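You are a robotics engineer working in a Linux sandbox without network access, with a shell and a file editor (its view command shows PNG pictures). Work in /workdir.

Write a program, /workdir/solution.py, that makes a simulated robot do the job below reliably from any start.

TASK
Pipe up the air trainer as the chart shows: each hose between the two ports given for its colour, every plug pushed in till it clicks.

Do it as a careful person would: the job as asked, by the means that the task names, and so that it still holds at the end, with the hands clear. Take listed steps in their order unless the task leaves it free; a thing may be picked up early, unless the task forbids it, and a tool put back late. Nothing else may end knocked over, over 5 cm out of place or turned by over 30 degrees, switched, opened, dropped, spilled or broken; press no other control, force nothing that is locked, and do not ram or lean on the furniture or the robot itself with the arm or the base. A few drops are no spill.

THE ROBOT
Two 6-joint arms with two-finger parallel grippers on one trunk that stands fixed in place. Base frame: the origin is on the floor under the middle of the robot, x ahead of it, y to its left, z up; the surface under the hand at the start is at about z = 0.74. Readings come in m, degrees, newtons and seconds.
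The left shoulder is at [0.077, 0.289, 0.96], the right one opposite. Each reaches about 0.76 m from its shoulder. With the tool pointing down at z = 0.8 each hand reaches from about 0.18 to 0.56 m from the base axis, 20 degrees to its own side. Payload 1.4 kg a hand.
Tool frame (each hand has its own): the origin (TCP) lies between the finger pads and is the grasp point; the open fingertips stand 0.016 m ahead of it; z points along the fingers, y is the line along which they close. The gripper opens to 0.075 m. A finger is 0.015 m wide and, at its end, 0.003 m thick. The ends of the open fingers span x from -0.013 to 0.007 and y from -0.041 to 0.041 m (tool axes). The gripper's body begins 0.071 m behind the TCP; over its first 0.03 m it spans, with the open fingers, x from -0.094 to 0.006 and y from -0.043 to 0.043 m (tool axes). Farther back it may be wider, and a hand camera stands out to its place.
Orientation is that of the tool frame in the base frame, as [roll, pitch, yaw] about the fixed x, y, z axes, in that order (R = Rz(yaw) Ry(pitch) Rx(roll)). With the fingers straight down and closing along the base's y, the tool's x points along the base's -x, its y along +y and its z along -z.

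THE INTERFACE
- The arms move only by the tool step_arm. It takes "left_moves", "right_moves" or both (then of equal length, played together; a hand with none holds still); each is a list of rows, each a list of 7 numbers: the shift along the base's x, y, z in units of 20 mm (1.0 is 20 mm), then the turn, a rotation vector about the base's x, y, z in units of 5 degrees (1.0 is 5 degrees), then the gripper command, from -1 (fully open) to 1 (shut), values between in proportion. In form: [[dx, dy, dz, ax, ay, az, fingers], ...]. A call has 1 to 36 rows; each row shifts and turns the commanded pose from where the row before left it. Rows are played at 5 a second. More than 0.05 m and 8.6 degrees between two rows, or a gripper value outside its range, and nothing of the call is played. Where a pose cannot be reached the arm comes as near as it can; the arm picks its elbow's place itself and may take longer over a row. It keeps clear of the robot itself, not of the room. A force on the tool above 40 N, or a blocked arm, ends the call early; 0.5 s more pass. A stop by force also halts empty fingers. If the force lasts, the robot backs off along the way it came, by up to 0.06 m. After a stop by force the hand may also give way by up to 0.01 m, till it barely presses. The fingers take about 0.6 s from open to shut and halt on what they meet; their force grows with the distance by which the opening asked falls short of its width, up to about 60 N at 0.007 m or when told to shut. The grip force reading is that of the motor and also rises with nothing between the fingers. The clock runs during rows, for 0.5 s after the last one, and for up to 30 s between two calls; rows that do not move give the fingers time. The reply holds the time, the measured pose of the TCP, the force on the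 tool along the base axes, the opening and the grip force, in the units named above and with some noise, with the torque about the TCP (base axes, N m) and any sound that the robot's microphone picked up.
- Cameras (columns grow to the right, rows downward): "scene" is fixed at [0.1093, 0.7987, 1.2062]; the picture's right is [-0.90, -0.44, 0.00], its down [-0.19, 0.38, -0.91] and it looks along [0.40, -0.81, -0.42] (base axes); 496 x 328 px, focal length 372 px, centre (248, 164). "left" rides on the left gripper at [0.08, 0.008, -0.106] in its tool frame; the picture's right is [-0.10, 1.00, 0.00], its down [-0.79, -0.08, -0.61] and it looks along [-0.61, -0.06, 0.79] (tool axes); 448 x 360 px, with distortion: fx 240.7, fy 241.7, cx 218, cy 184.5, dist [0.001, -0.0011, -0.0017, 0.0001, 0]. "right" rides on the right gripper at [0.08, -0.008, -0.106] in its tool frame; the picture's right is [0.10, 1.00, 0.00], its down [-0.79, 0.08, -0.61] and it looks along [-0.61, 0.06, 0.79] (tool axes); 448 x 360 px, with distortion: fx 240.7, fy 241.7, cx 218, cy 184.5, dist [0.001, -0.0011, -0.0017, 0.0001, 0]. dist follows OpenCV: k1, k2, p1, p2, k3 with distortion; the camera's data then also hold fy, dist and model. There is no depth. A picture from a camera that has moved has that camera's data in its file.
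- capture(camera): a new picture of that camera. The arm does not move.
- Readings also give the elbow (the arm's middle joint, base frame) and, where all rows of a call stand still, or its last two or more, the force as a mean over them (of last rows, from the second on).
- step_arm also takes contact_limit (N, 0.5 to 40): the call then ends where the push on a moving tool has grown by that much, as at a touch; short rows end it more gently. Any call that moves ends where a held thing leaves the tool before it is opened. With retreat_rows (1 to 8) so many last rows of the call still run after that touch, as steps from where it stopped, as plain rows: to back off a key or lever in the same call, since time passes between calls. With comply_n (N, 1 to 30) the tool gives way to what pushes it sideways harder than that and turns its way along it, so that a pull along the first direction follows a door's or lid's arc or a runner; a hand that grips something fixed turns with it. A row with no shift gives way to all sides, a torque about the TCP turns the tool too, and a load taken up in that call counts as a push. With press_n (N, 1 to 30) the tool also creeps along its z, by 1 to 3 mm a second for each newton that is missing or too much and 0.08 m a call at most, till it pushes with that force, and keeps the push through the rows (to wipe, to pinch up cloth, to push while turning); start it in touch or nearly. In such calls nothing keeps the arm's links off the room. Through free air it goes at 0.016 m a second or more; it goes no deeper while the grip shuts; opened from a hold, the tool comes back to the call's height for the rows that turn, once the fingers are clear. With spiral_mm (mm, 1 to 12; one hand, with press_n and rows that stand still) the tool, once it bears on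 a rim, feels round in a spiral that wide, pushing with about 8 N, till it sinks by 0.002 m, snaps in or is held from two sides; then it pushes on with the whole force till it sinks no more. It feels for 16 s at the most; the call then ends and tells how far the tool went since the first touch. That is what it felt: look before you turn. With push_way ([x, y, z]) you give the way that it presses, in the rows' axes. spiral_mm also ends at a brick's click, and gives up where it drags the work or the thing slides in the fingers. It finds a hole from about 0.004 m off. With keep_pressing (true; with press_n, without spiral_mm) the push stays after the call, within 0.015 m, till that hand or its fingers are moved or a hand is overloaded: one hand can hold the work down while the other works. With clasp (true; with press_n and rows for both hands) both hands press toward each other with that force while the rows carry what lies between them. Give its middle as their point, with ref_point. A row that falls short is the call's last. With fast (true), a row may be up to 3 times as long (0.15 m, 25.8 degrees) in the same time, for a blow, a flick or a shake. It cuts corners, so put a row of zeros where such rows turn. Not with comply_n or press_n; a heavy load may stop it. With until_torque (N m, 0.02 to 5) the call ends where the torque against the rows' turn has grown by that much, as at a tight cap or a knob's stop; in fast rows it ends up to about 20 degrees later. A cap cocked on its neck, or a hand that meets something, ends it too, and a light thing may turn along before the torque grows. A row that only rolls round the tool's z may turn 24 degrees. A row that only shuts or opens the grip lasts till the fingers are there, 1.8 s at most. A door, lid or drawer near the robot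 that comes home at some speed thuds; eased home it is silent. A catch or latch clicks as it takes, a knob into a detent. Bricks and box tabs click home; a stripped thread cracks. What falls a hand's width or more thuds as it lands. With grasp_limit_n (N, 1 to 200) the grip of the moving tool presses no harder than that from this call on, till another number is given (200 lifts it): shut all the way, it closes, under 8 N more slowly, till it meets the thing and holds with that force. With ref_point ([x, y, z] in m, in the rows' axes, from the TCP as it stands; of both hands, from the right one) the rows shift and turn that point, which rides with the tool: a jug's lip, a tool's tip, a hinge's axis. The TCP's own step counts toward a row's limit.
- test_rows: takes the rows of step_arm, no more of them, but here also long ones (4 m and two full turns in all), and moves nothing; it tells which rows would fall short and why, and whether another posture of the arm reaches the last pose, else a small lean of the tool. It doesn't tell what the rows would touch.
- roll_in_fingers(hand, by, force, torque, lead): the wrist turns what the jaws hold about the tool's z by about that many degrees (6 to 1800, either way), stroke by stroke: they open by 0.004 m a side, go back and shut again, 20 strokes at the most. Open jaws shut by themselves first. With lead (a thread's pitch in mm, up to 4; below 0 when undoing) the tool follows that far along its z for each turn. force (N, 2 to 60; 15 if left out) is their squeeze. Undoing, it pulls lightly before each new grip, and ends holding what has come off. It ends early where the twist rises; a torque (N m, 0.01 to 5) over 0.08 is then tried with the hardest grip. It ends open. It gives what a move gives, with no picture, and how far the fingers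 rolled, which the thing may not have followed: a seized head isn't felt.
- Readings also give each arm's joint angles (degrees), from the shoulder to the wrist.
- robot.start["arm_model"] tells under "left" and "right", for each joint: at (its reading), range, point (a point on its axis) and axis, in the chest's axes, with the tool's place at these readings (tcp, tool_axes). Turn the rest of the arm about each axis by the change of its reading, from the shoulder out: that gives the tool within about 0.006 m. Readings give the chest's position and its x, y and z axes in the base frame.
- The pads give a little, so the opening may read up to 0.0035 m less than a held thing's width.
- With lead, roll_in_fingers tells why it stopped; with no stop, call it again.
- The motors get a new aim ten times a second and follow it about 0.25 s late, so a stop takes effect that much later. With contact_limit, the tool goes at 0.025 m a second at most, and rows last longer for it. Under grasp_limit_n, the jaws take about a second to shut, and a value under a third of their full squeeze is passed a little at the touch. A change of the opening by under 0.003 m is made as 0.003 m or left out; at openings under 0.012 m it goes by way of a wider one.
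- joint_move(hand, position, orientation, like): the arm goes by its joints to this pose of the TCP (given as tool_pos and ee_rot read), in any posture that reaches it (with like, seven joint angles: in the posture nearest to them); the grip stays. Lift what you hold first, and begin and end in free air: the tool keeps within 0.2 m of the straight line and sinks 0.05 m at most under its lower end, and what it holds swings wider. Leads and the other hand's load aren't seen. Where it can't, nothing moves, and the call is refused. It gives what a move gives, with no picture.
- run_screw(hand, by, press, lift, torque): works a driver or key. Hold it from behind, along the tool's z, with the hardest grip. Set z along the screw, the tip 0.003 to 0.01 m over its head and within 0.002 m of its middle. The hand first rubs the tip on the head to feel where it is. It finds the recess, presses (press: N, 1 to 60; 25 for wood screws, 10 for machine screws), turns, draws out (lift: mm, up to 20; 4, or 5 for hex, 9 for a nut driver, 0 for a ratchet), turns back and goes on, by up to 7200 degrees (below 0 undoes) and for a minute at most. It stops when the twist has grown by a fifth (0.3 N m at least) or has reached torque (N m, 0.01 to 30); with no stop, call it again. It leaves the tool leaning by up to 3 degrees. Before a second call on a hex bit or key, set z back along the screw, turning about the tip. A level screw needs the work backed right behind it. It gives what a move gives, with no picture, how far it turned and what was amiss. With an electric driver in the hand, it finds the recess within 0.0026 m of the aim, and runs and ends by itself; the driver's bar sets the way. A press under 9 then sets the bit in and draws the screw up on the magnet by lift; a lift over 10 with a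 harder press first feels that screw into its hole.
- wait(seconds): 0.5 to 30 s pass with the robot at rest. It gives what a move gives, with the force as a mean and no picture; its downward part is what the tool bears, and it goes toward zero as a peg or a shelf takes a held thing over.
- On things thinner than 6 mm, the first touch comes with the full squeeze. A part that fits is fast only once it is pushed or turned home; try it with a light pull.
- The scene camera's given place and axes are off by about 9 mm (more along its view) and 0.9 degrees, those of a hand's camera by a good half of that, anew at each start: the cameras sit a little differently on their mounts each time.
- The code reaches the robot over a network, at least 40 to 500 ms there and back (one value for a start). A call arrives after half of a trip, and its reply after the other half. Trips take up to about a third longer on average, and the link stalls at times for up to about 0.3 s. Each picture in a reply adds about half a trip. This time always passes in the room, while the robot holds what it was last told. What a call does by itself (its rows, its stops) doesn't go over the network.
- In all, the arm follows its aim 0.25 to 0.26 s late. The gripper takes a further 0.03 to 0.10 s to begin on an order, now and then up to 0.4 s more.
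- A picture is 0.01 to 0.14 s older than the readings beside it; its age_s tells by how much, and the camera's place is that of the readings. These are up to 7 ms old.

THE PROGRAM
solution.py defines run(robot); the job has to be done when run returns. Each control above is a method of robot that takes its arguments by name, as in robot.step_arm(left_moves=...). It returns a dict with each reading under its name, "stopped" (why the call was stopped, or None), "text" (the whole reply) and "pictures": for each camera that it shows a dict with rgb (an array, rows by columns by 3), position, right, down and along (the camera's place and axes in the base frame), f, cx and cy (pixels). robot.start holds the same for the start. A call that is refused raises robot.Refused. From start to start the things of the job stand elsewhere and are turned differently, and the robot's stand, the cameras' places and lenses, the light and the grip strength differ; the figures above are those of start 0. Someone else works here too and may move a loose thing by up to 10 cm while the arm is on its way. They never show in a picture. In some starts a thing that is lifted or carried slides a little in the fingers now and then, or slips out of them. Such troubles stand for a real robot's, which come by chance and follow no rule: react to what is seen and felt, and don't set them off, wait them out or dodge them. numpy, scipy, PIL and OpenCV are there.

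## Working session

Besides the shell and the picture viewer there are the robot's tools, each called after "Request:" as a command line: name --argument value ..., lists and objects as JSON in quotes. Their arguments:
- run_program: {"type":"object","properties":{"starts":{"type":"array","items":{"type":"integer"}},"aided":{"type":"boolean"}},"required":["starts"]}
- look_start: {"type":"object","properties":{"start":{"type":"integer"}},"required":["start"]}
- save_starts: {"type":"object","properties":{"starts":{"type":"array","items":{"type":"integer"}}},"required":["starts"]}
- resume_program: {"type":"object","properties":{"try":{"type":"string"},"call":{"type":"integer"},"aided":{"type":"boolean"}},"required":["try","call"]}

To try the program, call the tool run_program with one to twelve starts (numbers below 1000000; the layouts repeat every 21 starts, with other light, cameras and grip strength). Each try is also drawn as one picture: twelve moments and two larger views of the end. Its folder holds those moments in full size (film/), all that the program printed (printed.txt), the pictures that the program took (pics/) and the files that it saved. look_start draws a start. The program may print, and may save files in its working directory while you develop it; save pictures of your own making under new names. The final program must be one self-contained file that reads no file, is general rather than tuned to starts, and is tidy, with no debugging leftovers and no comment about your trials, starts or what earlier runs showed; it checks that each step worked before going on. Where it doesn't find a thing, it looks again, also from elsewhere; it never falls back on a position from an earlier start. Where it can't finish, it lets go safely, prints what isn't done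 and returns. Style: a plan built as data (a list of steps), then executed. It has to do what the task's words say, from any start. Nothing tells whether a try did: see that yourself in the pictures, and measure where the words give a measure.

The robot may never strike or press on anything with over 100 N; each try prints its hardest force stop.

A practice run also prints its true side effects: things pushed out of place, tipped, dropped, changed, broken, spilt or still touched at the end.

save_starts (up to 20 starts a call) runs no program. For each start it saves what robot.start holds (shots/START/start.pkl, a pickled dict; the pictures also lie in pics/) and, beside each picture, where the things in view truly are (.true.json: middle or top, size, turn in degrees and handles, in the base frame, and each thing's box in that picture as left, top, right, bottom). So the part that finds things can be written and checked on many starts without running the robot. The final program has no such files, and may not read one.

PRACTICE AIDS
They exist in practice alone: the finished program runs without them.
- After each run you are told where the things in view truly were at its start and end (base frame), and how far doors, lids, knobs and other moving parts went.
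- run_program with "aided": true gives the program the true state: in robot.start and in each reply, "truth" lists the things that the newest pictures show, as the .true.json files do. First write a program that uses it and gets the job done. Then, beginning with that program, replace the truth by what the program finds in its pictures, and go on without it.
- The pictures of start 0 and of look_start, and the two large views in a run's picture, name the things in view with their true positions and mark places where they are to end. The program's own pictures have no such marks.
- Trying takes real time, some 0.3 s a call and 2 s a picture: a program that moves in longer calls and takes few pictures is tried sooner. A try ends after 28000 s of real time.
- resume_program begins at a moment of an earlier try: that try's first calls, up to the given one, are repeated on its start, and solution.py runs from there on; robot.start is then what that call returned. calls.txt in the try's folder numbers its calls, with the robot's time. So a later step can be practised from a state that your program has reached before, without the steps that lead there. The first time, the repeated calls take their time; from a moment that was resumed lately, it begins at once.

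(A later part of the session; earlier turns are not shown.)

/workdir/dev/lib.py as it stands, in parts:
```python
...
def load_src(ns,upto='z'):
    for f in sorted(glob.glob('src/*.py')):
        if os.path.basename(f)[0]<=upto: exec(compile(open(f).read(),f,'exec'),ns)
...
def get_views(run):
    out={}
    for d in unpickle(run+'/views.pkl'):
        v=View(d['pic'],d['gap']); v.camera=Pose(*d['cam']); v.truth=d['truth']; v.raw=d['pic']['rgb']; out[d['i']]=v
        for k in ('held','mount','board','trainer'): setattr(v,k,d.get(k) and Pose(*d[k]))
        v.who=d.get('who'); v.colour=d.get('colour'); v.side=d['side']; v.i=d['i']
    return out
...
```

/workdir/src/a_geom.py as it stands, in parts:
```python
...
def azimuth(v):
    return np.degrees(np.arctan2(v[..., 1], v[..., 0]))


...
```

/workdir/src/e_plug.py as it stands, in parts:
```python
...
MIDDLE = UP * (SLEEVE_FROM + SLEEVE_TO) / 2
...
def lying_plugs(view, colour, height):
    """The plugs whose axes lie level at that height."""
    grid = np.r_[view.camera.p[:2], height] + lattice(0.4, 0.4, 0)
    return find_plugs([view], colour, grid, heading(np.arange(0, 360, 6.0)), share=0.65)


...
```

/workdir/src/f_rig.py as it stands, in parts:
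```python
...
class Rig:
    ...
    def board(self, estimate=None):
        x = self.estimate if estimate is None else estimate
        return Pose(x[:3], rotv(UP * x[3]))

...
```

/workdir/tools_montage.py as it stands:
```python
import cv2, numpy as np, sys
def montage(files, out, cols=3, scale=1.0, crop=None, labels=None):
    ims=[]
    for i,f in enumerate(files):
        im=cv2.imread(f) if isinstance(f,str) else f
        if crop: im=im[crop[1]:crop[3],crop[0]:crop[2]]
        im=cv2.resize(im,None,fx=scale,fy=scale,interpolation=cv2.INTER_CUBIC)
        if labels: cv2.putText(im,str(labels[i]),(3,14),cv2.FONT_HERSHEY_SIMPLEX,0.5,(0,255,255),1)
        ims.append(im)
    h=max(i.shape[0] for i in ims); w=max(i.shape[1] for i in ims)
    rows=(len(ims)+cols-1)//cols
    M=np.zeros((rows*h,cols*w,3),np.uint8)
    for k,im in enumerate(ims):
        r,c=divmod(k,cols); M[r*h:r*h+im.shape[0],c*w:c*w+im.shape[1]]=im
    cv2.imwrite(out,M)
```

```bash
cd /workdir && python3 dev/sum.py 029 | cut -c1-260; awk '$1>=440' runs/029_start6376/trace.txt | grep -v sight | cut -c1-220 | tail -50
```

```text
== 029_start108

 18 pick_up red: L t8a62 R t19a54 |76 pl...T[-0.5,0.9,-3.4].p...T-8.8 |99 prp*p |113 pl...T[-1.9,-2.2,-3.0].p.p...T-9.5 |140 prp*p
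 154 pick_up blue: R t3a58 L t16a58 |231 pl......T[0.2,-1.1,-4.2].p...T-9.1 |260 prp*p |274 pl....T[0.7,-0.2,-2.8].p.p...T-7.9 |300 prp*p
 312 pick_up yellow: L t6a54 R t14a54 |358 pl....T[-0.9,-2.9,-3.1].p...T-9.0 |382 prp*p |396 pl......T[-0.6,0.7,-4.2].p...T-9.4 |426 prp*p
 439 pick_up green: R t4a54 L t11a54 |501 pl...T[-1.6,-1.9,-3.7].p...T-9.3 |522 prp*p |535 pl..T[-2.0,2.0,-3.2].p.p...T-10.2 |558 pr*p [569 898s real 3446 MB 156]
== 029_start220

 18 pick_up red:
   X 20 fetch the red plug does not lie as expected
   
 20 pick_up red: L t5a54 R t18a54 |88 pl...T[-0.6,1.1,-2.5].p...T-8.1 |110 prp*p |122 pl...T[-1.5,-1.4,-4.1].p.p.p...T-10.3 |152 prpp*p
 167 pick_up blue: R t2a58 L t20a66 |236 pl......T[0.4,1.2,-4.3].p...T-8.9 |264 prp*p |277 pl....T[0.8,0.1,-3.1].p.p.p...T-9.2 |308 prp*p
 322 pick_up yellow: L t6a66 R t18a54 |387 pl.....T[-1.6,-2.2,-3.7].p...T-9.1 |411 prp*p |424 pl....T[2.1,-1.3,-3.6].p.p...T-8.6 |453 prp*p
 466 pick_up green: R t8a62 L t13a54 |527 pl....T[-0.0,-0.0,-2.9].p...T-8.7 |550 prp*p |563 pl...T[-1.3,1.5,-3.9].p...T-8.1 |585 prp*p [598 870s real 3414 MB 160]
== 029_start2100

 18 pick_up red: L t7a54 R t22a54 |71 pl.......T[1.7,-1.4,-3.1].p.p.p...T-8.8 |106 prp*p |120 pl...T[-0.4,-0.5,-2.9].p.p.p...T-9.6 |148 prp*p
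 161 pick_up blue: R t7a58 L t19a54 |214 pl.....T[0.2,0.0,-4.5].p...T-8.6 |238 prp*p |250 pl.....T[-0.3,-0.2,-0.7].p.p.p...T-9.8 |281 prp*p
 291 pick_up yellow: L t7a54 R t21a54 |350 pl.......T[-0.4,-1.1,-4.8].p...T-9.5 |380 pr*p |391 pl...T[0.9,-0.2,-3.0].p.p...T-8.2 |415 prp*p
 429 pick_up green: R t8a66 L t19a54 |484 pl.....T[-0.5,-0.6,-4.6].p...T-9.4 |508 prp*p |521 pl......T[0.6,0.0,-3.4].p...T-8.2 |552 prp*p [567 1058s real 3832 MB 156]
== 029_start2123

 22 pick_up red: L t19a54 R t13a54 |84 pl....T[0.7,-0.3,-3.3].p.p...T-8.3 |109 prp*p |120 pl....T[-0.5,-0.8,-3.9].p.p...T-8.5 |150 prp*p
 163 pick_up blue: R t5a66 L t16a54 |232 pl..F[-6.6,-5.5,-8.4].p...F[-3.6,-0.8,-8.1].p.p...F[-4.6,-6.8,-7.9].p...T[-3.4,-2.9,-7.0].p.p...F-8.4.p...F[-6.4,-8.6,-5.6].p.
   X 325 plug_in the blue plug did not go into main valve IN
    R t33a54 |348 pl...T[-0.8,-2.0,-4.2].p...T-8.8 |371 prp*p |381 pl..T[-1.9,2.2,-3.7].p...T-8.5 |401 prp*p
 411 pick_up yellow: L t6a66 R t19a54 |473 pl......T[0.1,-0.5,-4.2].p...T-8.7 |502 prp*p |516 pl.....T[0.4,-0.3,-4.2].p.p...T-8.4 |547 prp*p
 560 pick_up green: R t6a54 L t24a62 |610 pl....T[-0.1,-0.4,-4.1].p...T-8.5 |635 prp*p |648 pl..T[-1.7,2.0,-3.1].p.p.p...T-8.7 |677 prp*p [690 972s real 4006 MB 160]
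== 029_start2147

 18 pick_up red: L t7a66 R t14a54 |82 pl.....T[-0.2,0.6,-2.1].p.p...T-8.4 |109 prp*p |120 pl....T[2.2,1.1,-3.0].p.p...T-8.1 |146 prp*p
 159 pick_up blue: R t3a62 L t14a54 |246 pl.....T[0.7,0.1,-4.0].p...T-9.3 |270 prp*p |283 pl......T[2.3,-1.6,-3.6].p...T-8.6 |312 prp*p
 323 pick_up yellow: L t11a58 R t24a54 |391 pl...T[0.5,-0.2,-4.2].p...T-9.3 |413 prp*p |426 pl...T[-0.4,0.6,-3.7].p.p...T-8.2 |453 prp*p
 466 pick_up green: R t16a54 L t14a54 |526 pl....T[0.5,-0.4,-3.4].p.p...T-8.4 |554 prp*p |567 pl......T[1.7,-1.0,-3.4].p.p.p...T-9.4 |600 prp*p [613 845s real 3398 MB 156]
== 029_start2169

 18 pick_up red: L t7a63 R t13a54 |80 pl....T[2.2,-1.9,-4.3].p...T-9.2 |104 prp*p |117 pl....T[0.5,-0.2,-4.5].p...T-8.7 |141 prpppp*p
 160 pick_up blue: R t3a54 L t14a54 |245 pl.....T[0.9,0.7,-2.7].p.p.p...T-9.4 |278 prp*p |292 pl......T[2.7,-1.6,-3.4].p...T-8.7 |319 prp*p
 331 pick_up yellow: L t6a54 R t19a54 |391 pl..T[0.2,-0.8,-3.8].p...T-8.9 |413 prp*p |427 pl..T[1.2,0.1,-3.6].p.p...T-8.0 |452 prp*p
 465 pick_up green: R t14a58 L t18a54 |539 pl..T[-1.3,-1.5,-2.9].p.p.p...T-10.0 |563 prp*p |575 pl.....T[1.3,-0.2,-4.1].p...T-8.2 |603 prp*p [617 848s real 3397 MB 158]
== 029_start2195

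 18 pick_up red: L t2a54 R t20a54 |72 pl...T[-0.1,0.5,-3.0].p...T-8.4 |96 prp*p |110 pl...T[1.4,0.6,-3.0].p.p.p...T-9.7 |141 prp*p
 154 pick_up blue: R t3a54 L t22a66 |227 pl......T[0.7,0.7,-3.4].p...T-8.3 |256 prp*p |270 pl..F[-7.3,2.7,-7.1].p.p.......T[3.1,-2.9,-3.2].p.p.p...T-9.7 |322 pr*p
 334 pick_up yellow: L t7a54 R t18a54 |396 pl......T[1.2,1.2,-3.5].p...T-8.8 |426 prp*p |440 pl...T[1.2,-0.5,-2.8].p...T-8.2 |462 prp*p
 474 pick_up green: R t7a66 L t22a54 |532 pl....T[0.4,-0.1,-4.4].p...T-9.2 |555 pr*p |566 pl...T[0.4,-0.0,-3.2].p.p...T-8.5 |593 prp*p [607 859s real 3301 MB 157]
== 029_start2217

 18 pick_up red: L t6a67 R t10a54 |66 pl......T[0.9,-0.2,-4.0].p.p...T-8.8 |99 prp*p |113 pl..F[-6.1,-5.2,-8.7].p.p.......T[5.4,4.1,-3.5].p.p...T-8.4 |166 prp*p
 180 pick_up blue: R t4a62 L t15a54 |246 pl.......T[1.7,3.2,-3.8].p.p.p...T-9.6 |282 prp*p |296 pl..F[-11.9,3.4,-8.4].p.p.p.p.p.p........T[3.2,-2.0,-4.0].p...T-9.3 |358 pr*p
 367 pick_up yellow: L t3a54 R t21a54 |417 pl..T[-1.5,-3.4,-3.1].p...T-8.5 |435 prp*p |446 pl...T[-0.5,0.8,-3.8].p.p.p...T-10.2 |476 prp*p
 490 pick_up green: R t8a66 L t18a54 |545 pl...T[0.2,-0.2,-3.7].p.p...T-8.3 |571 prp*p |583 pl...T[-0.7,1.2,-3.8].p.p...T-8.8 |610 prp*p [624 935s real 3745 MB 159]
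== 029_start2244

 18 pick_up red: L t10a62 R t17a54 |68 pl........F[5.4,-3.8,-0.5]....T[2.8,-3.1,-2.4].p.p.p.p...T-8.8 |124 prp*p |136 pl...T[1.0,0.1,-2.9].p.p...T-8.4 |160 prp*p
 174 pick_up blue: R t5a54 L t21a66 |234 pl..T[0.0,-1.1,-2.9].p...T-8.3 |256 prp*p |269 pl...T[0.4,0.2,-3.0].p.p.p...T-10.5 |300 prp*p
 312 pick_up yellow: L t6a54 R t19a54 |373 pl.....T[0.4,-0.4,-2.5].p...T-8.8 |401 prp*p |412 pl.....T[0.5,-0.1,-3.0].p.p...T-8.2 |442 prp*p
 452 pick_up green:
   X 454 fetch the green plug does not lie as expected
   
 454 pick_up green: R t8a66 L t21a54 |507 pl...T[-0.2,-0.8,-3.1].p.p.p.p...T-10.0 |536 prp*p |550 pl...T[0.0,0.3,-3.8].p...T-8.8 |574 prp*p [586 937s real 3695 MB 159]
== 029_start2267

 18 pick_up red: L t10a62 R t15a54 |96 pl.....T[0.7,-0.7,-3.9].p...T-8.9 |120 prp*p |134 pl....T[1.0,0.4,-4.0].p.p...T-8.4 |160 prp*p
 171 pick_up blue: R t3a58 L t21a67 |254 pl...T[-0.5,-1.8,-2.9].p...T-8.8 |276 prp*p |288 pl.....T[0.9,-0.9,-3.6].p...T-8.3 |313 prp*p
 327 pick_up yellow: L t10a54 R t20a54 |395 pl......T[0.8,1.0,-3.9].p...T-8.0 |425 prp*p |438 pl....T[0.8,-0.5,-3.7].p...T-9.5 |461 prp*p
 475 pick_up green: R t7a66 L t23a54 |536 pl....T[0.2,-0.1,-3.2].p.p...T-8.7 |563 prp*p |575 pl....T[2.8,-2.2,-3.3].p...T-9.1 |598 pr*p [611 860s real 3341 MB 159]
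== 029_start2277

 18 pick_up red: L t10a62 R t13a54 |66 pl...T[0.2,0.4,-4.3].p...T-9.7 |88 pr*p |100 pl...T[-0.8,-1.2,-3.7].p.p...T-8.8 |125 prp*p
 138 pick_up blue: R t3a58 L t19a66 |188 pl.....T[0.1,-1.1,-3.9].p...T-8.5 |216 prp*p |229 pl.......T[2.3,-1.4,-3.5].p.p...T-8.0 |264 prp*p
 277 pick_up yellow: L t7a54 R t17a54 |352 pl..T[-0.7,-2.2,-3.2].p...T-8.3 |374 prp*p |388 pl...T[0.9,-0.2,-3.5].p...T-8.7 |413 prp*p
 427 pick_up green: R t24a66 L t16a54 |480 pl..T[-5.6,-5.0,-3.5].p.p.p...T-9.6 |508 prp*p |522 pl...T[1.1,-0.3,-3.3].p.p...T-8.8 |549 prp*p [561 892s real 3501 MB 160]
== 029_start6376
526 781s limit

 18 pick_up red: L t5a54 R t14a54 |68 pl.....T[-0.0,0.2,-3.4].p...T-8.6 |95 prp*p |106 pl...T[-2.1,-2.2,-3.6].p.p.p...T-11.0 |137 prp*p
 150 pick_up blue: R t2a54 L t20a63 |219 pl....T[1.0,1.1,-3.5].p.p.p...T-10.1 |247 prp*p |260 pl......T[1.7,-1.0,-3.2].p.p.p...T-9.9 |294 pr*p
 302 pick_up yellow: L t6a54 R t20a54 |353 pl.....T[0.2,-0.6,-3.0].p.p.p...T-9.2 |383 prp*p |395 pl....T[1.4,-0.7,-3.0].p.p...T-8.2 |421 prp*p
 433 pick_up green:
   X 435 fetch the green plug does not lie as expected
   
 435 pick_up green:
   X 448 fetch the green plug does not lie as expected
   
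 448 pick_up green:
   X 461 fetch the green plug does not lie as expected
   
 461 pick_up green:
   X 474 fetch the green plug does not lie as expected
   
 474 pick_up green:
   X 487 fetch the green plug does not lie as expected
   
 487 pick_up green:
   X 500 fetch the green plug does not lie as expected
    |500 pr
 501 pick_up green:
   X 513 fetch the green plug does not lie as expected
   
 513 pick_up green:
   X 526 fetch the green plug does not lie as expected
    [526 781s real 2733 MB 154]
448 682s X pick_up the green plug does not lie as expected  <528 345 747 t90> <531 327 747 t90>
448 682s X fetch the green plug does not lie as expected  <528 345 747 t90> <531 327 747 t90>
448 682s > fetch green
448 682s > pick_up green
461 698s X pick_up the green plug does not lie as expected  <528 345 747 t90> <531 327 747 t90>
461 698s X fetch the green plug does not lie as expected  <528 345 747 t90> <531 327 747 t90>
461 698s > fetch green
461 698s > pick_up green
474 715s X pick_up the green plug does not lie as expected  <528 345 747 t90> <531 327 747 t90>
474 715s X fetch the green plug does not lie as expected  <528 345 747 t90> <531 327 747 t90>
474 715s > fetch green
474 715s > pick_up green
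487 731s X pick_up the green plug does not lie as expected  <528 345 747 t90> <531 327 747 t90>
487 731s X fetch the green plug does not lie as expected  <528 345 747 t90> <531 327 747 t90>
487 731s > fetch green
487 731s > pick_up green
500 748s X pick_up the green plug does not lie as expected  <528 345 747 t90> <531 327 747 t90>
500 748s X fetch the green plug does not lie as expected  <528 345 747 t90> <531 327 747 t90>
500 748s > press_home red main valve PILOT
501 750s < press_home  = None  <580 70 812 t0>
501 750s > fetch green
501 750s > pick_up green
513 765s X pick_up the green plug does not lie as expected  <528 345 747 t90> <531 327 747 t90>
513 765s X fetch the green plug does not lie as expected  <528 345 747 t90> <531 327 747 t90>
513 765s > fetch green
513 765s > pick_up green
526 781s X pick_up the green plug does not lie as expected  <528 345 747 t90> <531 327 747 t90>
526 781s X fetch the green plug does not lie as expected  <528 345 747 t90> <531 327 747 t90>
526 781s limit
526 781s real 2733 MB 154
```

```bash
cd /workdir && python3 dev/m.py 029_start6376 425-448 4; awk '$1>=140 && $1<=200' runs/029_start6376/trace.txt | grep -v sight | cut -c1-200 | head -30; cat dev/m.py
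```

```text
[425, 435, 438, 440, 442, 444, 446, 448]
143 215s < straddle [right red button OUT] = P(480 44 791 az0 el0)  <475 44 816 t2> <580 70 812 t0>
144 216s < close_on [right] = True R(480 45 816 t0 a22 g13.9) <475 44 816 t1> <580 70 812 t0>
144 216s < seize [right red button OUT] = P(480 44 791 az0 el0) R(480 45 816 t0 a22 g13.9) <475 44 816 t1> <580 70 812 t0>
145 218s      push [474.5, 40.4, 824.9] F [2.9, 3.3, 16.2] <475 44 816 t2> <580 70 812 t0>
146 219s      push [476.2, 42.7, 828.7] F [-2.2, -1.2, 3.7] <474 44 816 t3> <580 70 812 t0>
146 219s < push [right] = True R(478 44 814 t2 a22 g13.9) <474 44 816 t3> <580 70 812 t0>
147 222s    ! play ['heard: snap'] 
147 222s      push [472.3, 39.0, 817.8] F [-0.5, 0.6, 20.8] <475 45 812 t2> <580 70 812 t0>
148 223s      push [476.6, 42.6, 824.4] F [4.6, 4.6, 9.1] <474 45 812 t2> <580 70 812 t0>
148 223s < push [right] = True R(479 44 810 t2 a22 g13.9) <474 45 812 t2> <580 70 812 t0>
149 224s < release [right] = None  <475 45 812 t2> <580 70 812 t0>
150 226s < press_home  = None  <475 45 812 t2> <580 70 812 t0>
150 226s > fetch blue
150 226s > pick_up blue
157 238s      touch_down [415.5, 416.0, 759.3] F [-4.5, 0.0, 9.5] <407 476 747 t90> <400 420 747 t90>
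158 239s < close_on [left] = True L(405 415 748 t90 a70 g12.9) <407 476 747 t90> <399 414 747 t90>
160 250s < pick_up  = None L(418 467 1243 t97 a70 g12.9) <383 429 869 t7> <407 470 1242 t96>
160 250s < fetch  = None L(418 467 1243 t97 a70 g12.9) <383 429 869 t7> <407 470 1242 t96>
160 250s > hand_over blue
161 257s > take_hanging right blue
180 280s < at_rest [right blue] =  L(429 4 1245 t97 a70 g12.9) <361 -19 867 t4> <424 5 1242 t97>
184 285s < at_rest [right blue] =  L(429 4 1245 t97 a70 g12.9) <361 -19 867 t4> <424 5 1242 t97>
184 285s   hose [364.3, -18.8, 987.6] [6.0, 4.0, 0.0]
184 285s < side_grasp [right] = [P(367 -18 843 az-156 el2) P(361 -25 878 az54 el56)] L(429 4 1245 t97 a70 g12.9) <361 -19 867 t4> <424 5 1242 t97>
189 290s < at_rest [right blue] =  L(429 4 1245 t97 a70 g12.9) <361 -19 867 t4> <424 5 1242 t97>
191 294s < close_on [right] = True L(429 4 1245 t97 a70 g12.9) R(365 -17 868 t2 a54 g13.5) <362 -19 867 t2> <424 5 1242 t97>
192 294s < take_hanging  = None L(429 4 1245 t97 a70 g12.9) R(365 -17 869 t2 a54 g13.5) <362 -19 867 t2> <424 5 1242 t97>
192 294s > let_hang right left blue
195 305s < let_hang  = None R(365 -28 1196 t16 a54 g13.5) <359 -27 1194 t12> <337 -14 891 t18>
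195 305s > take_hanging left blue
exec(open('/workdir/dev/lib.py').read())
load_src(globals())
run=sorted(glob.glob('runs/'+sys.argv[1]+'*'))[-1]
V=get_views(run)
ids=[int(a) for a in sys.argv[2].split(',')] if ',' in sys.argv[2] else [i for i in V if int(sys.argv[2].split('-')[0])<=i<=int(sys.argv[2].split('-')[1])]
ims=[]
for i in ids:
    v=V[i]; im=np.ascontiguousarray(v.raw[...,::-1]).copy()
    cv2.putText(im,'%d %s %s'%(i,v.side,v.who),(4,14),0,0.45,(0,255,255),1); ims.append(im)
c=int(sys.argv[3]) if len(sys.argv)>3 else 4
while len(ims)%c: ims.append(ims[0]*0)
cv2.imwrite('tmp/m1.png',np.vstack([np.hstack(ims[k:k+c]) for k in range(0,len(ims),c)]))
print(ids)
```

View /workdir/tmp/m1.png

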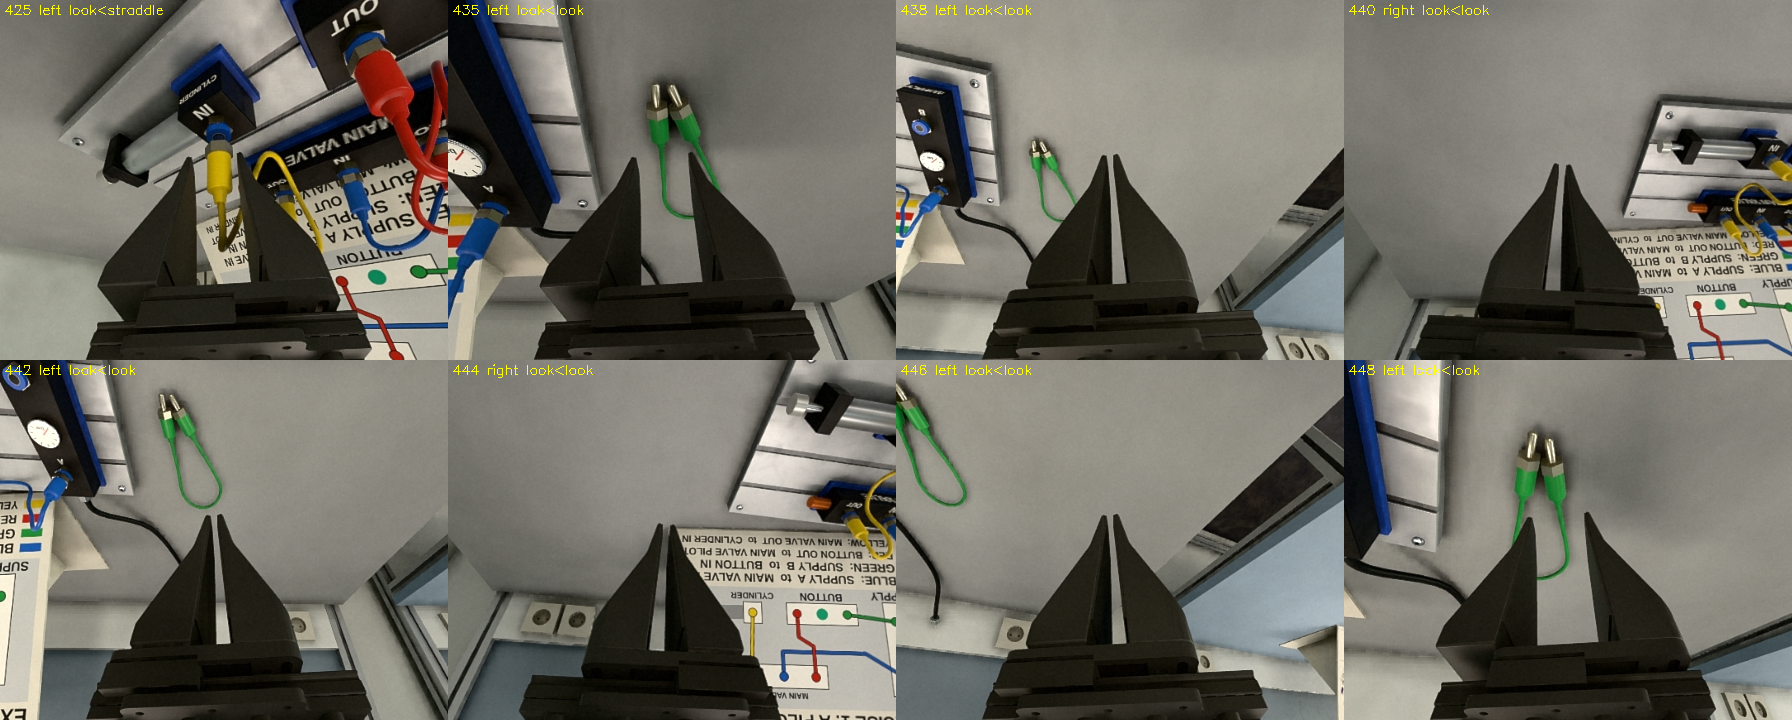

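```bash
cd /workdir && cat > dev/t_moved.py <<'EOF'
exec(open('/workdir/dev/lib.py').read()); load_src(globals())
run=sorted(glob.glob('runs/'+sys.argv[1]+'*'))[-1]; log=pickle.load(open(run+'/log.pkl','rb'))
last=None
for i,(n,kw,r) in enumerate(log):
    t=[tuple(round(c*1e3) for c in x['centre']) for x in r.get('truth') or [] if x['name']==sys.argv[2]+' hose plug']
    if t and t!=last: print(i,n,t); last=t
    if len(sys.argv)>3 and i>int(sys.argv[3]): break
EOF
python3 dev/t_moved.py 029_start6376 green; cat > tmp/t1.py <<'EOF'
exec(open('/workdir/dev/lib.py').read()); load_src(globals())
V=get_views('runs/029_start6376')
for i in (435,438,442,446,448):
    v=V[i]; print(i,[(p(MIDDLE)*1e3).round(1).tolist()+[round(azimuth(p.R[:,2]))] for p in lying_plugs(v,'green',v.board.p[2]+.007)])
EOF
python3 tmp/t1.py; awk '$1>=225 && $1<=330' runs/029_start2123/trace.txt | grep -v "     push" | cut -c1-200 | head -90
```

```text
0 start [(515, 390, 747), (526, 334, 747)]
159 step_arm [(528, 345, 747), (531, 327, 747)]
435 [[541.4, 347.6, 747.7, 28], [544.7, 327.2, 747.6, 7], [786.4, 48.1, 747.6, 147]]
438 [[541.3, 347.0, 747.7, 27], [544.6, 326.2, 747.6, 9]]
442 [[541.4, 347.2, 747.6, 28], [544.8, 326.5, 747.6, 8], [729.3, 87.6, 747.6, 98]]
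446 [[541.1, 349.0, 747.6, 28]]
448 [[541.4, 347.6, 747.6, 28], [544.8, 327.0, 747.6, 8]]
228 331s < at_rest [left blue] =  R(359 -29 1187 t4 a66 g12.6) <366 -18 880 t16> <349 -37 1186 t6>
231 336s < close_on [left] = True L(367 -16 879 t16 a54 g13.9) R(359 -29 1187 t4 a66 g12.6) <367 -17 880 t16> <349 -37 1185 t6>
232 336s < take_hanging  = None L(367 -16 879 t16 a54 g13.9) R(359 -29 1187 t4 a66 g12.6) <367 -17 880 t16> <349 -37 1185 t6>
232 336s < hand_over  = None L(367 -16 879 t16 a54 g13.9) R(359 -29 1187 t4 a66 g12.6) <367 -17 880 t16> <349 -37 1185 t6>
232 336s > plug_in blue main valve IN
232 336s < approach [right main valve IN] = 68 L(367 -16 879 t16 a54 g13.9) R(359 -29 1187 t4 a66 g12.6) <367 -17 880 t16> <349 -37 1185 t6>
232 336s < standby [left blue] = P(548 182 914 az-25 el54) L(367 -16 879 t16 a54 g13.9) R(359 -29 1187 t4 a66 g12.6) <367 -17 880 t16> <349 -37 1185 t6>
234 341s   sight right 0.63 348 ok [0.5, 2.2, -0.5] [ 0.3 -0.3  0.3] left [0.1, 0.2, -0.1] [ 0.1 -0.   0. ]
235 342s < line_up [right blue] = None L(552 178 904 t0 a54 g13.9) R(581 -40 834 t0 a66 g12.6) <550 176 906 t0> <574 -50 832 t2>
236 342s   sight right 0.77 459 ok [-0.5, -0.3, -0.1] [ 0.  -0.1  0.1] left [-0.0, -0.1, -0.1] [-0. -0.  0.]
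239 346s < line_up [right blue] = None L(552 178 903 t0 a54 g13.9) R(581 -39 830 t1 a66 g12.6) <550 177 906 t0> <574 -50 828 t2>
240 346s   sight right 0.77 462 ok [-0.7, -0.1, -0.3] [-0.  -0.  -0.1] left [-0.0, -0.1, -0.4] [-0.1 -0.  -0. ]
240 346s < tip_offset [right main valve IN] = [-1.0, -4.6, 3.1] L(552 178 903 t0 a54 g13.9) R(582 -40 830 t1 a66 g12.6) <550 177 906 t0> <574 -50 828 t2>
242 350s   sight right 0.81 490 ok [-0.5, 0.2, -1.0] [ 0. -0.  0.] left [-0.3, 0.2, -1.0] [-0.  -0.1  0. ]
242 350s < tip_offset [right main valve IN] = [-6.6, -5.5, -8.4] L(552 179 903 t0 a54 g13.9) R(577 -40 818 t1 a66 g12.6) <550 177 905 t0> <569 -49 817 t2>
242 350s < feel_in [right main valve IN] = False L(552 179 903 t0 a54 g13.9) R(577 -40 818 t1 a66 g12.6) <550 177 905 t0> <569 -49 817 t2>
243 350s   sight right 0.79 476 ok [-0.1, 0.1, -0.4] [-0. -0. -0.] left [-0.1, 0.1, -0.5] [-0. -0. -0.]
243 350s < tip_offset [right main valve IN] = [-6.5, -5.5, -8.4] L(552 179 903 t0 a54 g13.9) R(577 -40 818 t1 a66 g12.6) <550 177 905 t0> <569 -49 817 t2>
245 354s < push [right] = True L(552 179 903 t0 a54 g13.9) R(583 -38 832 t0 a66 g12.6) <550 177 905 t0> <574 -45 830 t2>
246 354s   sight right 0.79 468 ok [1.3, -0.6, 1.2] [-0.1  0.   0. ] left [0.0, -0.3, 0.5] [-0.   0.1  0. ]
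246 354s < tip_offset [right main valve IN] = [-1.9, -0.0, 3.5] L(552 179 903 t0 a54 g13.9) R(582 -36 832 t0 a66 g12.6) <550 177 905 t0> <573 -46 829 t2>
246 354s < pull_out [right main valve IN] = True L(552 179 903 t0 a54 g13.9) R(582 -36 832 t0 a66 g12.6) <550 177 905 t0> <573 -46 829 t2>
248 356s   sight right 0.68 410 ok [0.0, -0.8, -0.7] [0.2 0.  0.1] left [0.1, 0.2, -0.1] [ 0.1  0.  -0. ]
250 359s < line_up [right blue] = None L(551 179 903 t1 a54 g13.9) R(583 -36 834 t0 a66 g12.6) <550 177 905 t0> <576 -46 834 t2>
251 359s   sight right 0.76 452 ok [-0.6, 1.2, 0.1] [-0.  -0.  -0.1] left [-0.1, 0.4, -0.1] [ 0.1 -0.   0. ]
252 360s < line_up [right blue] = None L(551 179 903 t1 a54 g13.9) R(583 -36 829 t0 a66 g12.6) <550 177 905 t0> <576 -46 828 t2>
253 360s   sight right 0.78 461 ok [-0.1, 0.2, 0.2] [-0. -0. -0.] left [0.0, -0.0, -0.0] [-0. -0.  0.]
253 360s < tip_offset [right main valve IN] = [0.5, -0.3, 2.9] L(551 179 903 t1 a54 g13.9) R(583 -36 830 t0 a66 g12.6) <550 177 905 t0> <576 -46 828 t2>
255 365s   sight right 0.81 467 ok [0.1, -0.4, -0.5] [0. 0. 0.] left [0.0, 0.0, -0.2] [-0. -0. -0.]
255 365s < tip_offset [right main valve IN] = [-3.6, -0.8, -8.1] L(551 179 902 t1 a54 g13.9) R(580 -36 819 t2 a66 g12.6) <550 177 904 t0> <572 -46 817 t2>
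255 365s < feel_in [right main valve IN] = False L(551 179 902 t1 a54 g13.9) R(580 -36 819 t2 a66 g12.6) <550 177 904 t0> <572 -46 817 t2>
256 365s   sight right 0.82 472 ok [0.1, -0.2, 0.3] [0. 0. 0.] left [-0.0, -0.0, 0.2] [0. 0. 0.]
256 365s < tip_offset [right main valve IN] = [-3.5, -0.1, -8.1] L(551 179 902 t1 a54 g13.9) R(580 -36 819 t2 a66 g12.6) <550 177 904 t0> <572 -46 817 t2>
258 368s < push [right] = True L(551 179 902 t1 a54 g13.9) R(582 -33 825 t1 a66 g12.6) <550 177 904 t0> <574 -44 824 t1>
259 368s   sight right 0.72 413 ok [-0.2, -0.2, -0.4] [0.1 0.  0.1] left [-0.1, 0.0, -0.1] [0. 0. 0.]
259 368s < tip_offset [right main valve IN] = [-1.9, 2.0, -2.4] L(551 179 902 t1 a54 g13.9) R(582 -34 825 t1 a66 g12.6) <550 177 904 t0> <573 -44 823 t2>
261 372s < push [right] = True L(552 179 902 t1 a54 g13.9) R(594 -26 851 t1 a66 g12.6) <550 177 904 t0> <585 -36 849 t1>
262 372s   sight right 0.60 299 ok [-0.0, 0.2, 0.3] [-0.1  0.  -0.1] left [0.0, -0.1, 0.0] [-0.1  0.  -0. ]
262 372s < tip_offset [right main valve IN] = [9.8, 9.4, 23.1] L(552 179 902 t1 a54 g13.9) R(594 -26 851 t1 a66 g12.6) <550 177 904 t0> <584 -37 848 t1>
262 372s < pull_out [right main valve IN] = True L(552 179 902 t1 a54 g13.9) R(594 -26 851 t1 a66 g12.6) <550 177 904 t0> <584 -37 848 t1>
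264 373s   sight right 0.57 278 ok [-0.0, 0.3, 0.0] [ 0. -0.  0.] left [-0.1, 0.2, 0.1] [ 0.1 -0.   0.1]
267 378s < line_up [right blue] = None L(552 179 902 t1 a54 g13.9) R(579 -43 835 t0 a66 g12.6) <550 177 904 t0> <570 -53 832 t1>
268 378s   sight right 0.76 468 ok [1.0, -1.1, 0.2] [0.1 0.  0.2] left [0.0, -0.1, 0.2] [0. 0. 0.]
271 381s < line_up [right blue] = None L(552 179 902 t1 a54 g13.9) R(580 -42 832 t1 a66 g12.6) <550 177 904 t0> <573 -52 832 t1>
272 381s   sight right 0.72 434 ok [-0.2, 1.2, 1.1] [-0.2  0.1 -0.2] left [-0.1, -0.1, 0.2] [-0.1  0.   0. ]
272 381s < tip_offset [right main valve IN] = [-1.9, -5.4, 7.5] L(552 179 902 t1 a54 g13.9) R(581 -41 834 t1 a66 g12.6) <550 177 904 t0> <573 -52 832 t1>
274 386s   sight right 0.78 453 ok [-0.9, 0.2, -0.9] [-0.  -0.1 -0. ] left [-0.0, -0.1, -0.5] [-0.1 -0.1 -0. ]
274 386s < tip_offset [right main valve IN] = [-4.6, -6.8, -7.9] L(552 179 902 t1 a54 g13.9) R(579 -42 819 t1 a66 g12.6) <550 177 904 t0> <571 -53 817 t2>
274 386s < feel_in [right main valve IN] = False L(552 179 902 t1 a54 g13.9) R(579 -42 819 t1 a66 g12.6) <550 177 904 t0> <571 -53 817 t2>
275 386s   sight right 0.80 466 ok [-0.1, 0.1, -0.4] [-0. -0. -0.] left [0.1, 0.0, -0.5] [-0.  -0.1 -0. ]
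275 386s < tip_offset [right main valve IN] = [-4.6, -7.1, -7.9] L(552 179 902 t1 a54 g13.9) R(579 -42 819 t1 a66 g12.6) <550 177 904 t0> <571 -53 817 t2>
277 390s < push [right] = True L(552 179 902 t1 a54 g13.9) R(587 -41 832 t0 a66 g12.6) <550 177 904 t0> <578 -49 829 t1>
278 390s   sight right 0.76 445 ok [1.1, -0.5, 0.9] [-0.1  0.1 -0. ] left [-0.0, -0.3, 0.6] [-0.   0.1  0. ]
278 390s < tip_offset [right main valve IN] = [1.9, -3.3, 3.6] L(552 179 902 t1 a54 g13.9) R(586 -40 832 t0 a66 g12.6) <550 177 904 t0> <577 -50 828 t1>
278 390s < pull_out [right main valve IN] = True L(552 179 902 t1 a54 g13.9) R(586 -40 832 t0 a66 g12.6) <550 177 904 t0> <577 -50 828 t1>
280 391s   sight right 0.69 412 ok [0.7, -1.0, -0.2] [0.2 0.  0.2] left [-0.0, -0.0, 0.6] [0.1 0.1 0.1]
282 394s < line_up [right blue] = None L(552 179 902 t1 a54 g13.9) R(581 -38 835 t0 a66 g12.6) <550 177 904 t0> <574 -50 832 t1>
283 394s   sight right 0.76 458 ok [-1.0, 0.1, -0.6] [ 0.1 -0.   0. ] left [-0.1, 0.1, -0.5] [-0. -0. -0.]
286 398s < line_up [right blue] = None L(552 179 902 t1 a54 g13.9) R(583 -37 831 t0 a66 g12.6) <550 177 904 t0> <575 -48 830 t1>
287 398s   sight right 0.77 454 ok [-0.0, 1.0, 0.7] [-0.1 -0.  -0.1] left [-0.0, 0.0, 0.2] [-0. -0.  0.]
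287 398s < tip_offset [right main valve IN] = [0.0, -1.2, 5.5] L(552 179 902 t1 a54 g13.9) R(583 -37 833 t0 a66 g12.6) <550 177 904 t0> <575 -48 830 t1>
289 402s   sight right 0.81 469 ok [-0.5, 0.5, -0.6] [-0.  -0.  -0.1] left [-0.3, 0.3, -1.2] [-0.  -0.1 -0. ]
289 402s < tip_offset [right main valve IN] = [-3.4, -2.9, -7.0] L(552 179 902 t1 a54 g13.9) R(580 -37 820 t1 a66 g12.6) <550 177 904 t0> <572 -48 818 t2>
289 402s < feel_in [right main valve IN] = True L(552 179 902 t1 a54 g13.9) R(580 -37 820 t1 a66 g12.6) <550 177 904 t0> <572 -48 818 t2>
290 402s   sight right 0.80 457 ok [-0.1, 0.1, -0.5] [ 0. -0.  0.] left [-0.1, 0.1, -0.6] [-0. -0. -0.]
290 402s < tip_offset [right main valve IN] = [-3.4, -2.8, -7.0] L(552 179 902 t1 a54 g13.9) R(580 -38 820 t1 a66 g12.6) <550 177 904 t0> <572 -48 818 t2>
292 407s < push [right] = True L(552 179 902 t0 a54 g13.9) R(580 -37 819 t1 a66 g12.6) <550 177 904 t0> <572 -48 817 t1>
293 407s   sight right 0.78 452 ok [-0.2, -0.2, -0.2] [ 0. -0.  0.] left [-0.0, -0.1, -0.3] [-0. -0. -0.]
293 407s < tip_offset [right main valve IN] = [-3.4, -2.1, -7.6] L(552 179 902 t0 a54 g13.9) R(580 -38 819 t1 a66 g12.6) <550 177 904 t0> <572 -48 817 t1>
295 411s < push [right] = True L(552 179 902 t0 a54 g13.9) R(582 -39 818 t4 a66 g12.6) <550 177 904 t0> <572 -46 817 t5>
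296 411s   sight right 0.79 487 ok [1.6, -0.0, 2.3] [-0.1  0.1 -0. ] left [-0.1, 0.0, 0.5] [0.1 0.1 0.1]
296 411s < tip_offset [right main valve IN] = [-3.3, -1.1, -8.5] L(552 179 902 t0 a54 g13.9) R(580 -36 819 t4 a66 g12.6) <550 177 904 t0> <572 -46 817 t5>
298 413s   sight right 0.75 461 ok [-1.9, -0.4, -1.6] [ 0.3 -0.1  0. ] left [-0.2, 0.2, -0.9] [ 0.  -0.1 -0. ]
298 413s < tip_offset [right main valve IN] = [-5.3, -1.4, -8.3] L(552 179 902 t0 a54 g13.9) R(578 -35 819 t3 a66 g12.6) <550 177 904 t0> <570 -46 817 t4>
300 414s   sight right 0.70 409 ok [2.4, 0.2, 1.3] [-0.3  0.  -0. ] left [0.2, -0.1, 0.2] [-0.1  0.  -0. ]
300 414s < tip_offset [right main valve IN] = [6.7, -4.5, -8.4] L(552 179 902 t0 a54 g13.9) R(591 -39 818 t4 a66 g12.4) <550 177 904 t0> <583 -49 817 t5>
301 416s < sink [right main valve IN] = False L(552 179 902 t0 a54 g13.9) R(585 -35 819 t3 a66 g12.4) <550 177 904 t0> <579 -48 817 t5>
302 416s   sight right 0.74 433 ok [-1.9, -0.5, -1.4] [ 0.2 -0.1 -0. ] left [-0.0, -0.1, -0.7] [-0.1 -0.1 -0. ]
302 416s < tip_offset [right main valve IN] = [3.8, -3.3, -8.3] L(552 179 902 t0 a54 g13.9) R(587 -37 818 t3 a66 g12.4) <550 177 904 t0> <579 -48 817 t5>
304 419s < push [right] = True L(552 179 902 t0 a54 g13.9) R(597 -33 837 t3 a66 g12.4) <550 177 904 t0> <589 -42 836 t5>
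305 419s   sight right 0.71 416 ok [0.6, 0.6, 0.1] [-0.1  0.1 -0.1] left [0.0, 0.1, 0.2] [ 0.   0.1 -0. ]
305 419s < tip_offset [right main valve IN] = [11.9, 1.6, 9.3] L(552 179 902 t0 a54 g13.9) R(597 -32 837 t3 a66 g12.4) <550 177 904 t0> <587 -43 835 t5>
305 419s < pull_out [right main valve IN] = True L(552 179 902 t0 a54 g13.9) R(597 -32 837 t3 a66 g12.4) <550 177 904 t0> <587 -43 835 t5>
307 421s   sight right 0.69 395 ok [1.3, -1.2, 0.0] [0.2 0.1 0.1] left [0.0, -0.0, 0.6] [0.1 0.1 0. ]
309 424s < line_up [right blue] = None L(552 179 902 t0 a54 g13.9) R(581 -41 835 t0 a66 g12.4) <550 177 904 t0> <572 -51 827 t1>
310 424s   sight right 0.77 461 ok [0.0, -0.2, 0.7] [ 0.  -0.   0.2] left [-0.2, -0.0, 0.3] [0.  0.  0.1]
313 428s < line_up [right blue] = None L(552 179 902 t0 a54 g13.9) R(581 -41 830 t0 a66 g12.4) <550 177 904 t0> <572 -51 826 t1>
314 428s   sight right 0.74 442 ok [0.5, 0.4, 0.7] [-0.2  0.  -0. ] left [0.0, -0.2, 0.2] [-0.1 -0.   0. ]
314 428s < tip_offset [right main valve IN] = [-2.5, -4.9, 4.0] L(552 179 902 t0 a54 g13.9) R(580 -41 831 t0 a66 g12.4) <550 177 904 t0> <572 -51 826 t1>
316 432s   sight right 0.79 478 ok [-1.4, 0.4, -1.2] [ 0.1 -0.1 -0.1] left [-0.6, 0.4, -1.8] [ 0.  -0.1  0. ]
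```

```bash
cd /workdir && awk '$1>=172 && $1<=205' runs/029_start2123/trace.txt | grep -v "     push" | cut -c1-220 | head -40; python3 dev/takes.py 029 2>&1 | tail -110 | cut -c1-170
```

```text
172 257s < pick_up  = None L(432 479 1242 t98 a80 g12.8) <423 476 1243 t98> <439 412 872 t3>
172 257s < fetch  = None L(432 479 1242 t98 a80 g12.8) <423 476 1243 t98> <439 412 872 t3>
172 257s > hand_over blue
173 264s > take_hanging right blue
176 268s   sight right 0.88 384 ok [-0.0, 1.4, -0.5] [ 0.3 -0.2 -0.2] left [0.3, 1.2, -0.7] [ 0.1  0.  -0. ]
181 273s < at_rest [right blue] =  L(425 14 1244 t98 a80 g12.8) <420 13 1244 t98> <381 -1 872 t6>
183 276s   sight right 0.81 744 ok [2.7, -2.6, -0.8] [-0.   0.8 -0.1] left [0.4, -0.7, -0.3] [-0.1 -0.  -0.1]
191 284s < at_rest [right blue] =  L(425 14 1244 t98 a80 g12.8) <420 13 1244 t98> <366 -11 872 t3>
191 284s   hose [381.6, -2.0, 985.1] [-10.0, -10.0, 0.0]
191 284s < side_grasp [right] = [P(385 -7 840 az123 el5) P(378 -11 876 az53 el64)] L(425 14 1244 t98 a80 g12.8) <420 13 1244 t98> <366 -11 872 t3>
194 288s   sight right 0.85 534 ok [-2.6, 0.7, -2.1] [ 0.3 -0.   0.3] left [-0.2, 0.3, -0.2] [0.  0.  0.1]
199 293s < at_rest [right blue] =  L(425 14 1244 t98 a80 g12.8) <420 13 1244 t99> <366 -11 872 t3>
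202 298s < close_on [right] = True L(425 14 1244 t98 a80 g12.8) R(376 0 873 t5 a66 g12.6) <420 13 1244 t99> <366 -10 870 t3>
203 298s < take_hanging  = None L(425 14 1244 t98 a80 g12.8) R(376 -0 870 t5 a66 g12.6) <420 13 1244 t99> <366 -10 870 t3>
203 298s > let_hang right left blue
029_start220     483 r tilt  8 a62 palm  17 aside  10  moved  0.3 -1.0 -0.1  err -1.7  2.5  1.3
029_start2267    358 l tilt 10 a54 palm  18 aside   8  moved -0.5  3.7  0.6  err -3.1  0.4  1.5
029_start2123    191 r tilt  5 a66 palm  18 aside  -4  moved  0.9  0.7 -1.9  err -13.8  2.8 -3.2
029_start2169    201 r tilt  3 a54 palm  18 aside  -7  moved  0.0  0.0  0.0  err -2.3  3.2  1.2
029_start2169     43 l tilt  7 a62 palm  18 aside  12  moved -1.2  0.4  1.2  err -3.7 -1.1  2.5
029_start2147    356 l tilt 11 a58 palm  18 aside   5  moved  0.0  0.0  0.0  err -2.1 -1.9  1.4
029_start2169    486 r tilt 14 a58 palm  18 aside  -7  moved  0.5 -0.9 -0.2  err -0.5  1.5  2.4
029_start2100    186 r tilt  7 a58 palm  18 aside -12  moved -0.7 -3.5 -0.4  err -2.7  0.2 -2.2
029_start2147    488 r tilt 16 a55 palm  19 aside  -7  moved  0.0  0.0  0.0  err -2.5  3.6  3.1
029_start2277    471 l tilt 16 a54 palm  19 aside   0  moved -0.5 -0.8  0.2  err -2.7 -1.0  2.9
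029_start2277    160 r tilt  3 a57 palm  19 aside  -8  moved  0.6 -0.8 -0.0  err -0.9  3.0  1.1
029_start2217    510 r tilt  8 a66 palm  19 aside  -1  moved -0.2  0.2 -2.0  err -0.2  2.1  1.3
029_start2244    196 r tilt  5 a54 palm  19 aside -11  moved -0.5 -2.8 -0.2  err -1.4  0.3  0.0
029_start2195    494 r tilt  7 a66 palm  20 aside   4  moved  0.1 -0.1  1.0  err -2.2  1.9  2.4
029_start6376    184 r tilt  2 a54 palm  20 aside  -3  moved  0.6 -0.8 -0.0  err -3.4  1.3 -0.9
029_start2244     39 l tilt 10 a62 palm  20 aside   7  moved  0.6  0.8 -0.2  err -0.8 -1.5  2.3
029_start2217     38 l tilt  6 a66 palm  20 aside   8  moved  0.0  0.0  0.0  err -2.7 -0.4  1.3
029_start220     515 l tilt 13 a54 palm  20 aside   8  moved -0.8  0.6  0.2  err -3.0 -1.5  2.4
029_start220     343 l tilt  6 a66 palm  20 aside  -8  moved -0.8  0.6 -0.0  err -4.5 -3.0  0.4
029_start108      47 l tilt  8 a62 palm  20 aside   3  moved  0.6  0.8 -0.1  err -0.7  0.6  1.1
029_start2123    438 l tilt  6 a66 palm  20 aside  -5  moved -0.8  0.6 -0.0  err -1.1 -1.6  0.2
029_start220     197 r tilt  2 a58 palm  21 aside  -7  moved  0.6 -0.8 -0.0  err -2.3  3.3  1.1
029_start2147     41 l tilt  7 a66 palm  21 aside   4  moved  0.0  0.0  0.0  err -0.7 -2.9  2.2
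029_start2147    193 r tilt  3 a62 palm  21 aside  -5  moved -0.3 -1.4 -0.1  err -2.7  0.4  2.1
029_start2169     72 r tilt 13 a53 palm  22 aside   4  moved  1.2 -1.6  0.3  err -3.0 -0.7  1.3
029_start2100    322 l tilt  7 a54 palm  22 aside   9  moved  1.0  1.7  1.0  err -3.2 -1.4 -1.3
029_start2100    455 r tilt  8 a66 palm  22 aside  -3  moved  0.4 -0.7 -1.1  err  0.6  2.7  1.1
029_start2267    498 r tilt  7 a67 palm  22 aside   2  moved -0.8 -0.6  0.0  err -2.1  3.1  2.5
029_start2195    181 r tilt  3 a54 palm  22 aside  -3  moved -0.2 -1.4 -0.0  err -2.5  1.9  1.2
029_start108     191 r tilt  3 a58 palm  22 aside  -7  moved  0.9 -3.0 -0.1  err -0.0 -0.0  1.0
029_start2267     51 l tilt 10 a63 palm  23 aside   5  moved  0.1  0.1  1.0  err -2.3 -0.2  3.4
029_start2267    206 r tilt  3 a58 palm  23 aside  -7  moved -0.2 -1.4 -0.1  err -2.0  1.0  1.0
029_start2277     37 l tilt 10 a62 palm  23 aside   6  moved  0.1  0.1  1.0  err -1.8 -1.0  1.4
029_start2244    474 r tilt  8 a66 palm  23 aside   4  moved -0.9 -0.5 -1.0  err -1.0  1.5  1.3
029_start2217    208 r tilt  4 a62 palm  24 aside  -4  moved -1.3 -3.4 -0.2  err -3.1 -0.9 -1.0
029_start108     330 l tilt  6 a54 palm  24 aside   5  moved -0.2  1.4 -0.1  err -1.4 -0.3 -0.1
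029_start2277    314 l tilt  7 a54 palm  24 aside   4  moved  0.0  0.0  0.0  err -2.4 -3.2  1.2
029_start2169    359 l tilt  6 a54 palm  24 aside   6  moved  0.8 -0.6  0.1  err -1.5 -3.8  0.1
029_start6376    323 l tilt  6 a54 palm  24 aside   6  moved -0.1  0.1  1.0  err -4.1 -4.4 -2.1
029_start2195    362 l tilt  7 a55 palm  24 aside   8  moved  0.0  0.0  0.0  err -2.3 -3.3 -0.0
029_start2100     42 l tilt  7 a54 palm  25 aside   6  moved -0.6  2.9  0.7  err -4.0 -0.9 -2.3
029_start2244    341 l tilt  6 a54 palm  25 aside   3  moved  0.6  0.8 -0.0  err -2.6 -1.9 -0.0
029_start2123    581 r tilt  6 a54 palm  26 aside  -9  moved  0.0  0.0  0.0  err -1.9  1.1 -1.2
029_start2147    234 l tilt 14 a54 palm  26 aside -19  moved -0.3  1.6 -0.6  err -3.8 -2.5  1.9
029_start6376     38 l tilt  5 a54 palm  27 aside   1  moved -0.8  0.6 -0.1  err -4.3 -4.3 -0.0
029_start2123     42 l tilt 19 a54 palm  28 aside   7  moved  0.0  0.0  0.0  err -0.2 -3.0  1.4
029_start2217     57 r tilt 10 a55 palm  28 aside  -3  moved -6.8 -1.3 -1.2  err -6.5 -0.8  1.7
029_start220      52 l tilt  5 a54 palm  30 aside   5  moved  0.8 -0.6  0.1  err -1.7 -2.5  0.1
029_start2277     57 r tilt 13 a54 palm  31 aside  -8  moved -0.8 -0.6  0.2  err -0.6  3.3  1.6
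029_start2169    233 l tilt 14 a54 palm  31 aside  23  moved -0.5 -0.8  0.2  err -3.6 -3.4  1.2
95
[-13.8  -4.6  -3.   -2.   -1.    0.8   4.6]
```

```bash
cd /workdir && grep -l FAULT runs/*/trace.txt | head -20; grep -n "clearance(" src/*.py; cat dev/t_plan.py | head -40
```

```text
runs/020_start4/trace.txt
runs/020_start5/trace.txt
runs/020_start6/trace.txt
runs/020_start7/trace.txt
src/g_job.py:59:    def clearance(self, pose, gap, apart=None):
src/g_job.py:204:            merit = min(merit, (self.clearance(pose, GRASP_GAP, plug) - 0.001) / 0.012)
src/g_job.py:400:                free = min(self.clearance(pose + UP * z, GRASP_GAP) for z in (0, 0.03))
src/g_job.py:414:                    options.append((min(self.clearance(pose + UP * -0.03, 0.02), 0.05)
src/g_job.py:506:            if tilt < 0 and self.clearance(lowest, GRASP_GAP) < 0:
src/g_job.py:543:                if self.rig.joints(hand, pose)[1] > 10 and self.clearance(pose, REGRASP_GAP, port) > 0.004:
exec(open('/workdir/dev/lib.py').read()); load_src(globals())
import types
s=pickle.load(open('shots/0/start.pkl','rb'))
job=Job(types.SimpleNamespace(start=s)); job.rig.estimate[0]=0.53; rig=job.rig
for y0 in (-0.05,0.1):
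    job.rig.estimate[1]=y0; job.plugged={}
    print('y0',y0)
    for colour,ports in CHART.items():
        for k,port in enumerate(ports):
            h=job.hand_for(colour,port); o=job.other(h); txt='%-17s'%port
            for a in (54,62,66):
                h.held=o.held=in_fingers(a,.008,.036)
                az=job.approach(h,port); pose=upright(h.held,job.port(port)-UP*.01,az)
                sh,saz=job.steep_grasp(h,port,az); txt+=' |a%d az %d free %.0f steep a%.0f az%.0f'%(a,az,1e3*job.clearance(pose,.03),angle_of(sh),saz)
                if k==0:
                    sb=job.standby(o,pose+UP*.018,colour); txt+=' apart %.0f clear %.0f'%(1e3*hands_apart(sb,pose),1e3*job.clearance(sb+UP*-.03,.02))
            print('  ',txt)
            job.plugged[port]=True
    print([(lambda g:(round(angle_of(g[0])),int(g[1])))(job.steep_grasp(job.hand_for(c,p),p,-40*job.hand_for(c,p).outward)) for c in CHART for p in CHART[c]])
for colour in ('green','blue'):
  for h in job.hands:
    o=job.other(h)
    for a in (22,54,80,110):
        h.held=in_fingers(a,.008,.032); hp=job.holding_pose(h,colour); spot=job.hang_spot(); q,room=rig.joints(h,hp)
        R=tool(-20*o.outward,57); R2=tool(-80*o.outward,57)
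        sp=np.r_[h.arm.base[:2]+[.4,0],spot[2]]; hi=job.holding_pose(h,colour,sp,0)
        print(colour,h.side,a,hp.p.round(3),np.degrees(q).round(),round(room),(hp.R@h.held.R[:,2]).round(2),'apart',[round(1e3*hands_apart(Pose(spot-R@[.018,0,0],R),hp)) for R in (R,R2)],'lift',np.degrees(rig.joints(h,hi)[0]).round(),round(rig.joints(h,hi)[1]))
```

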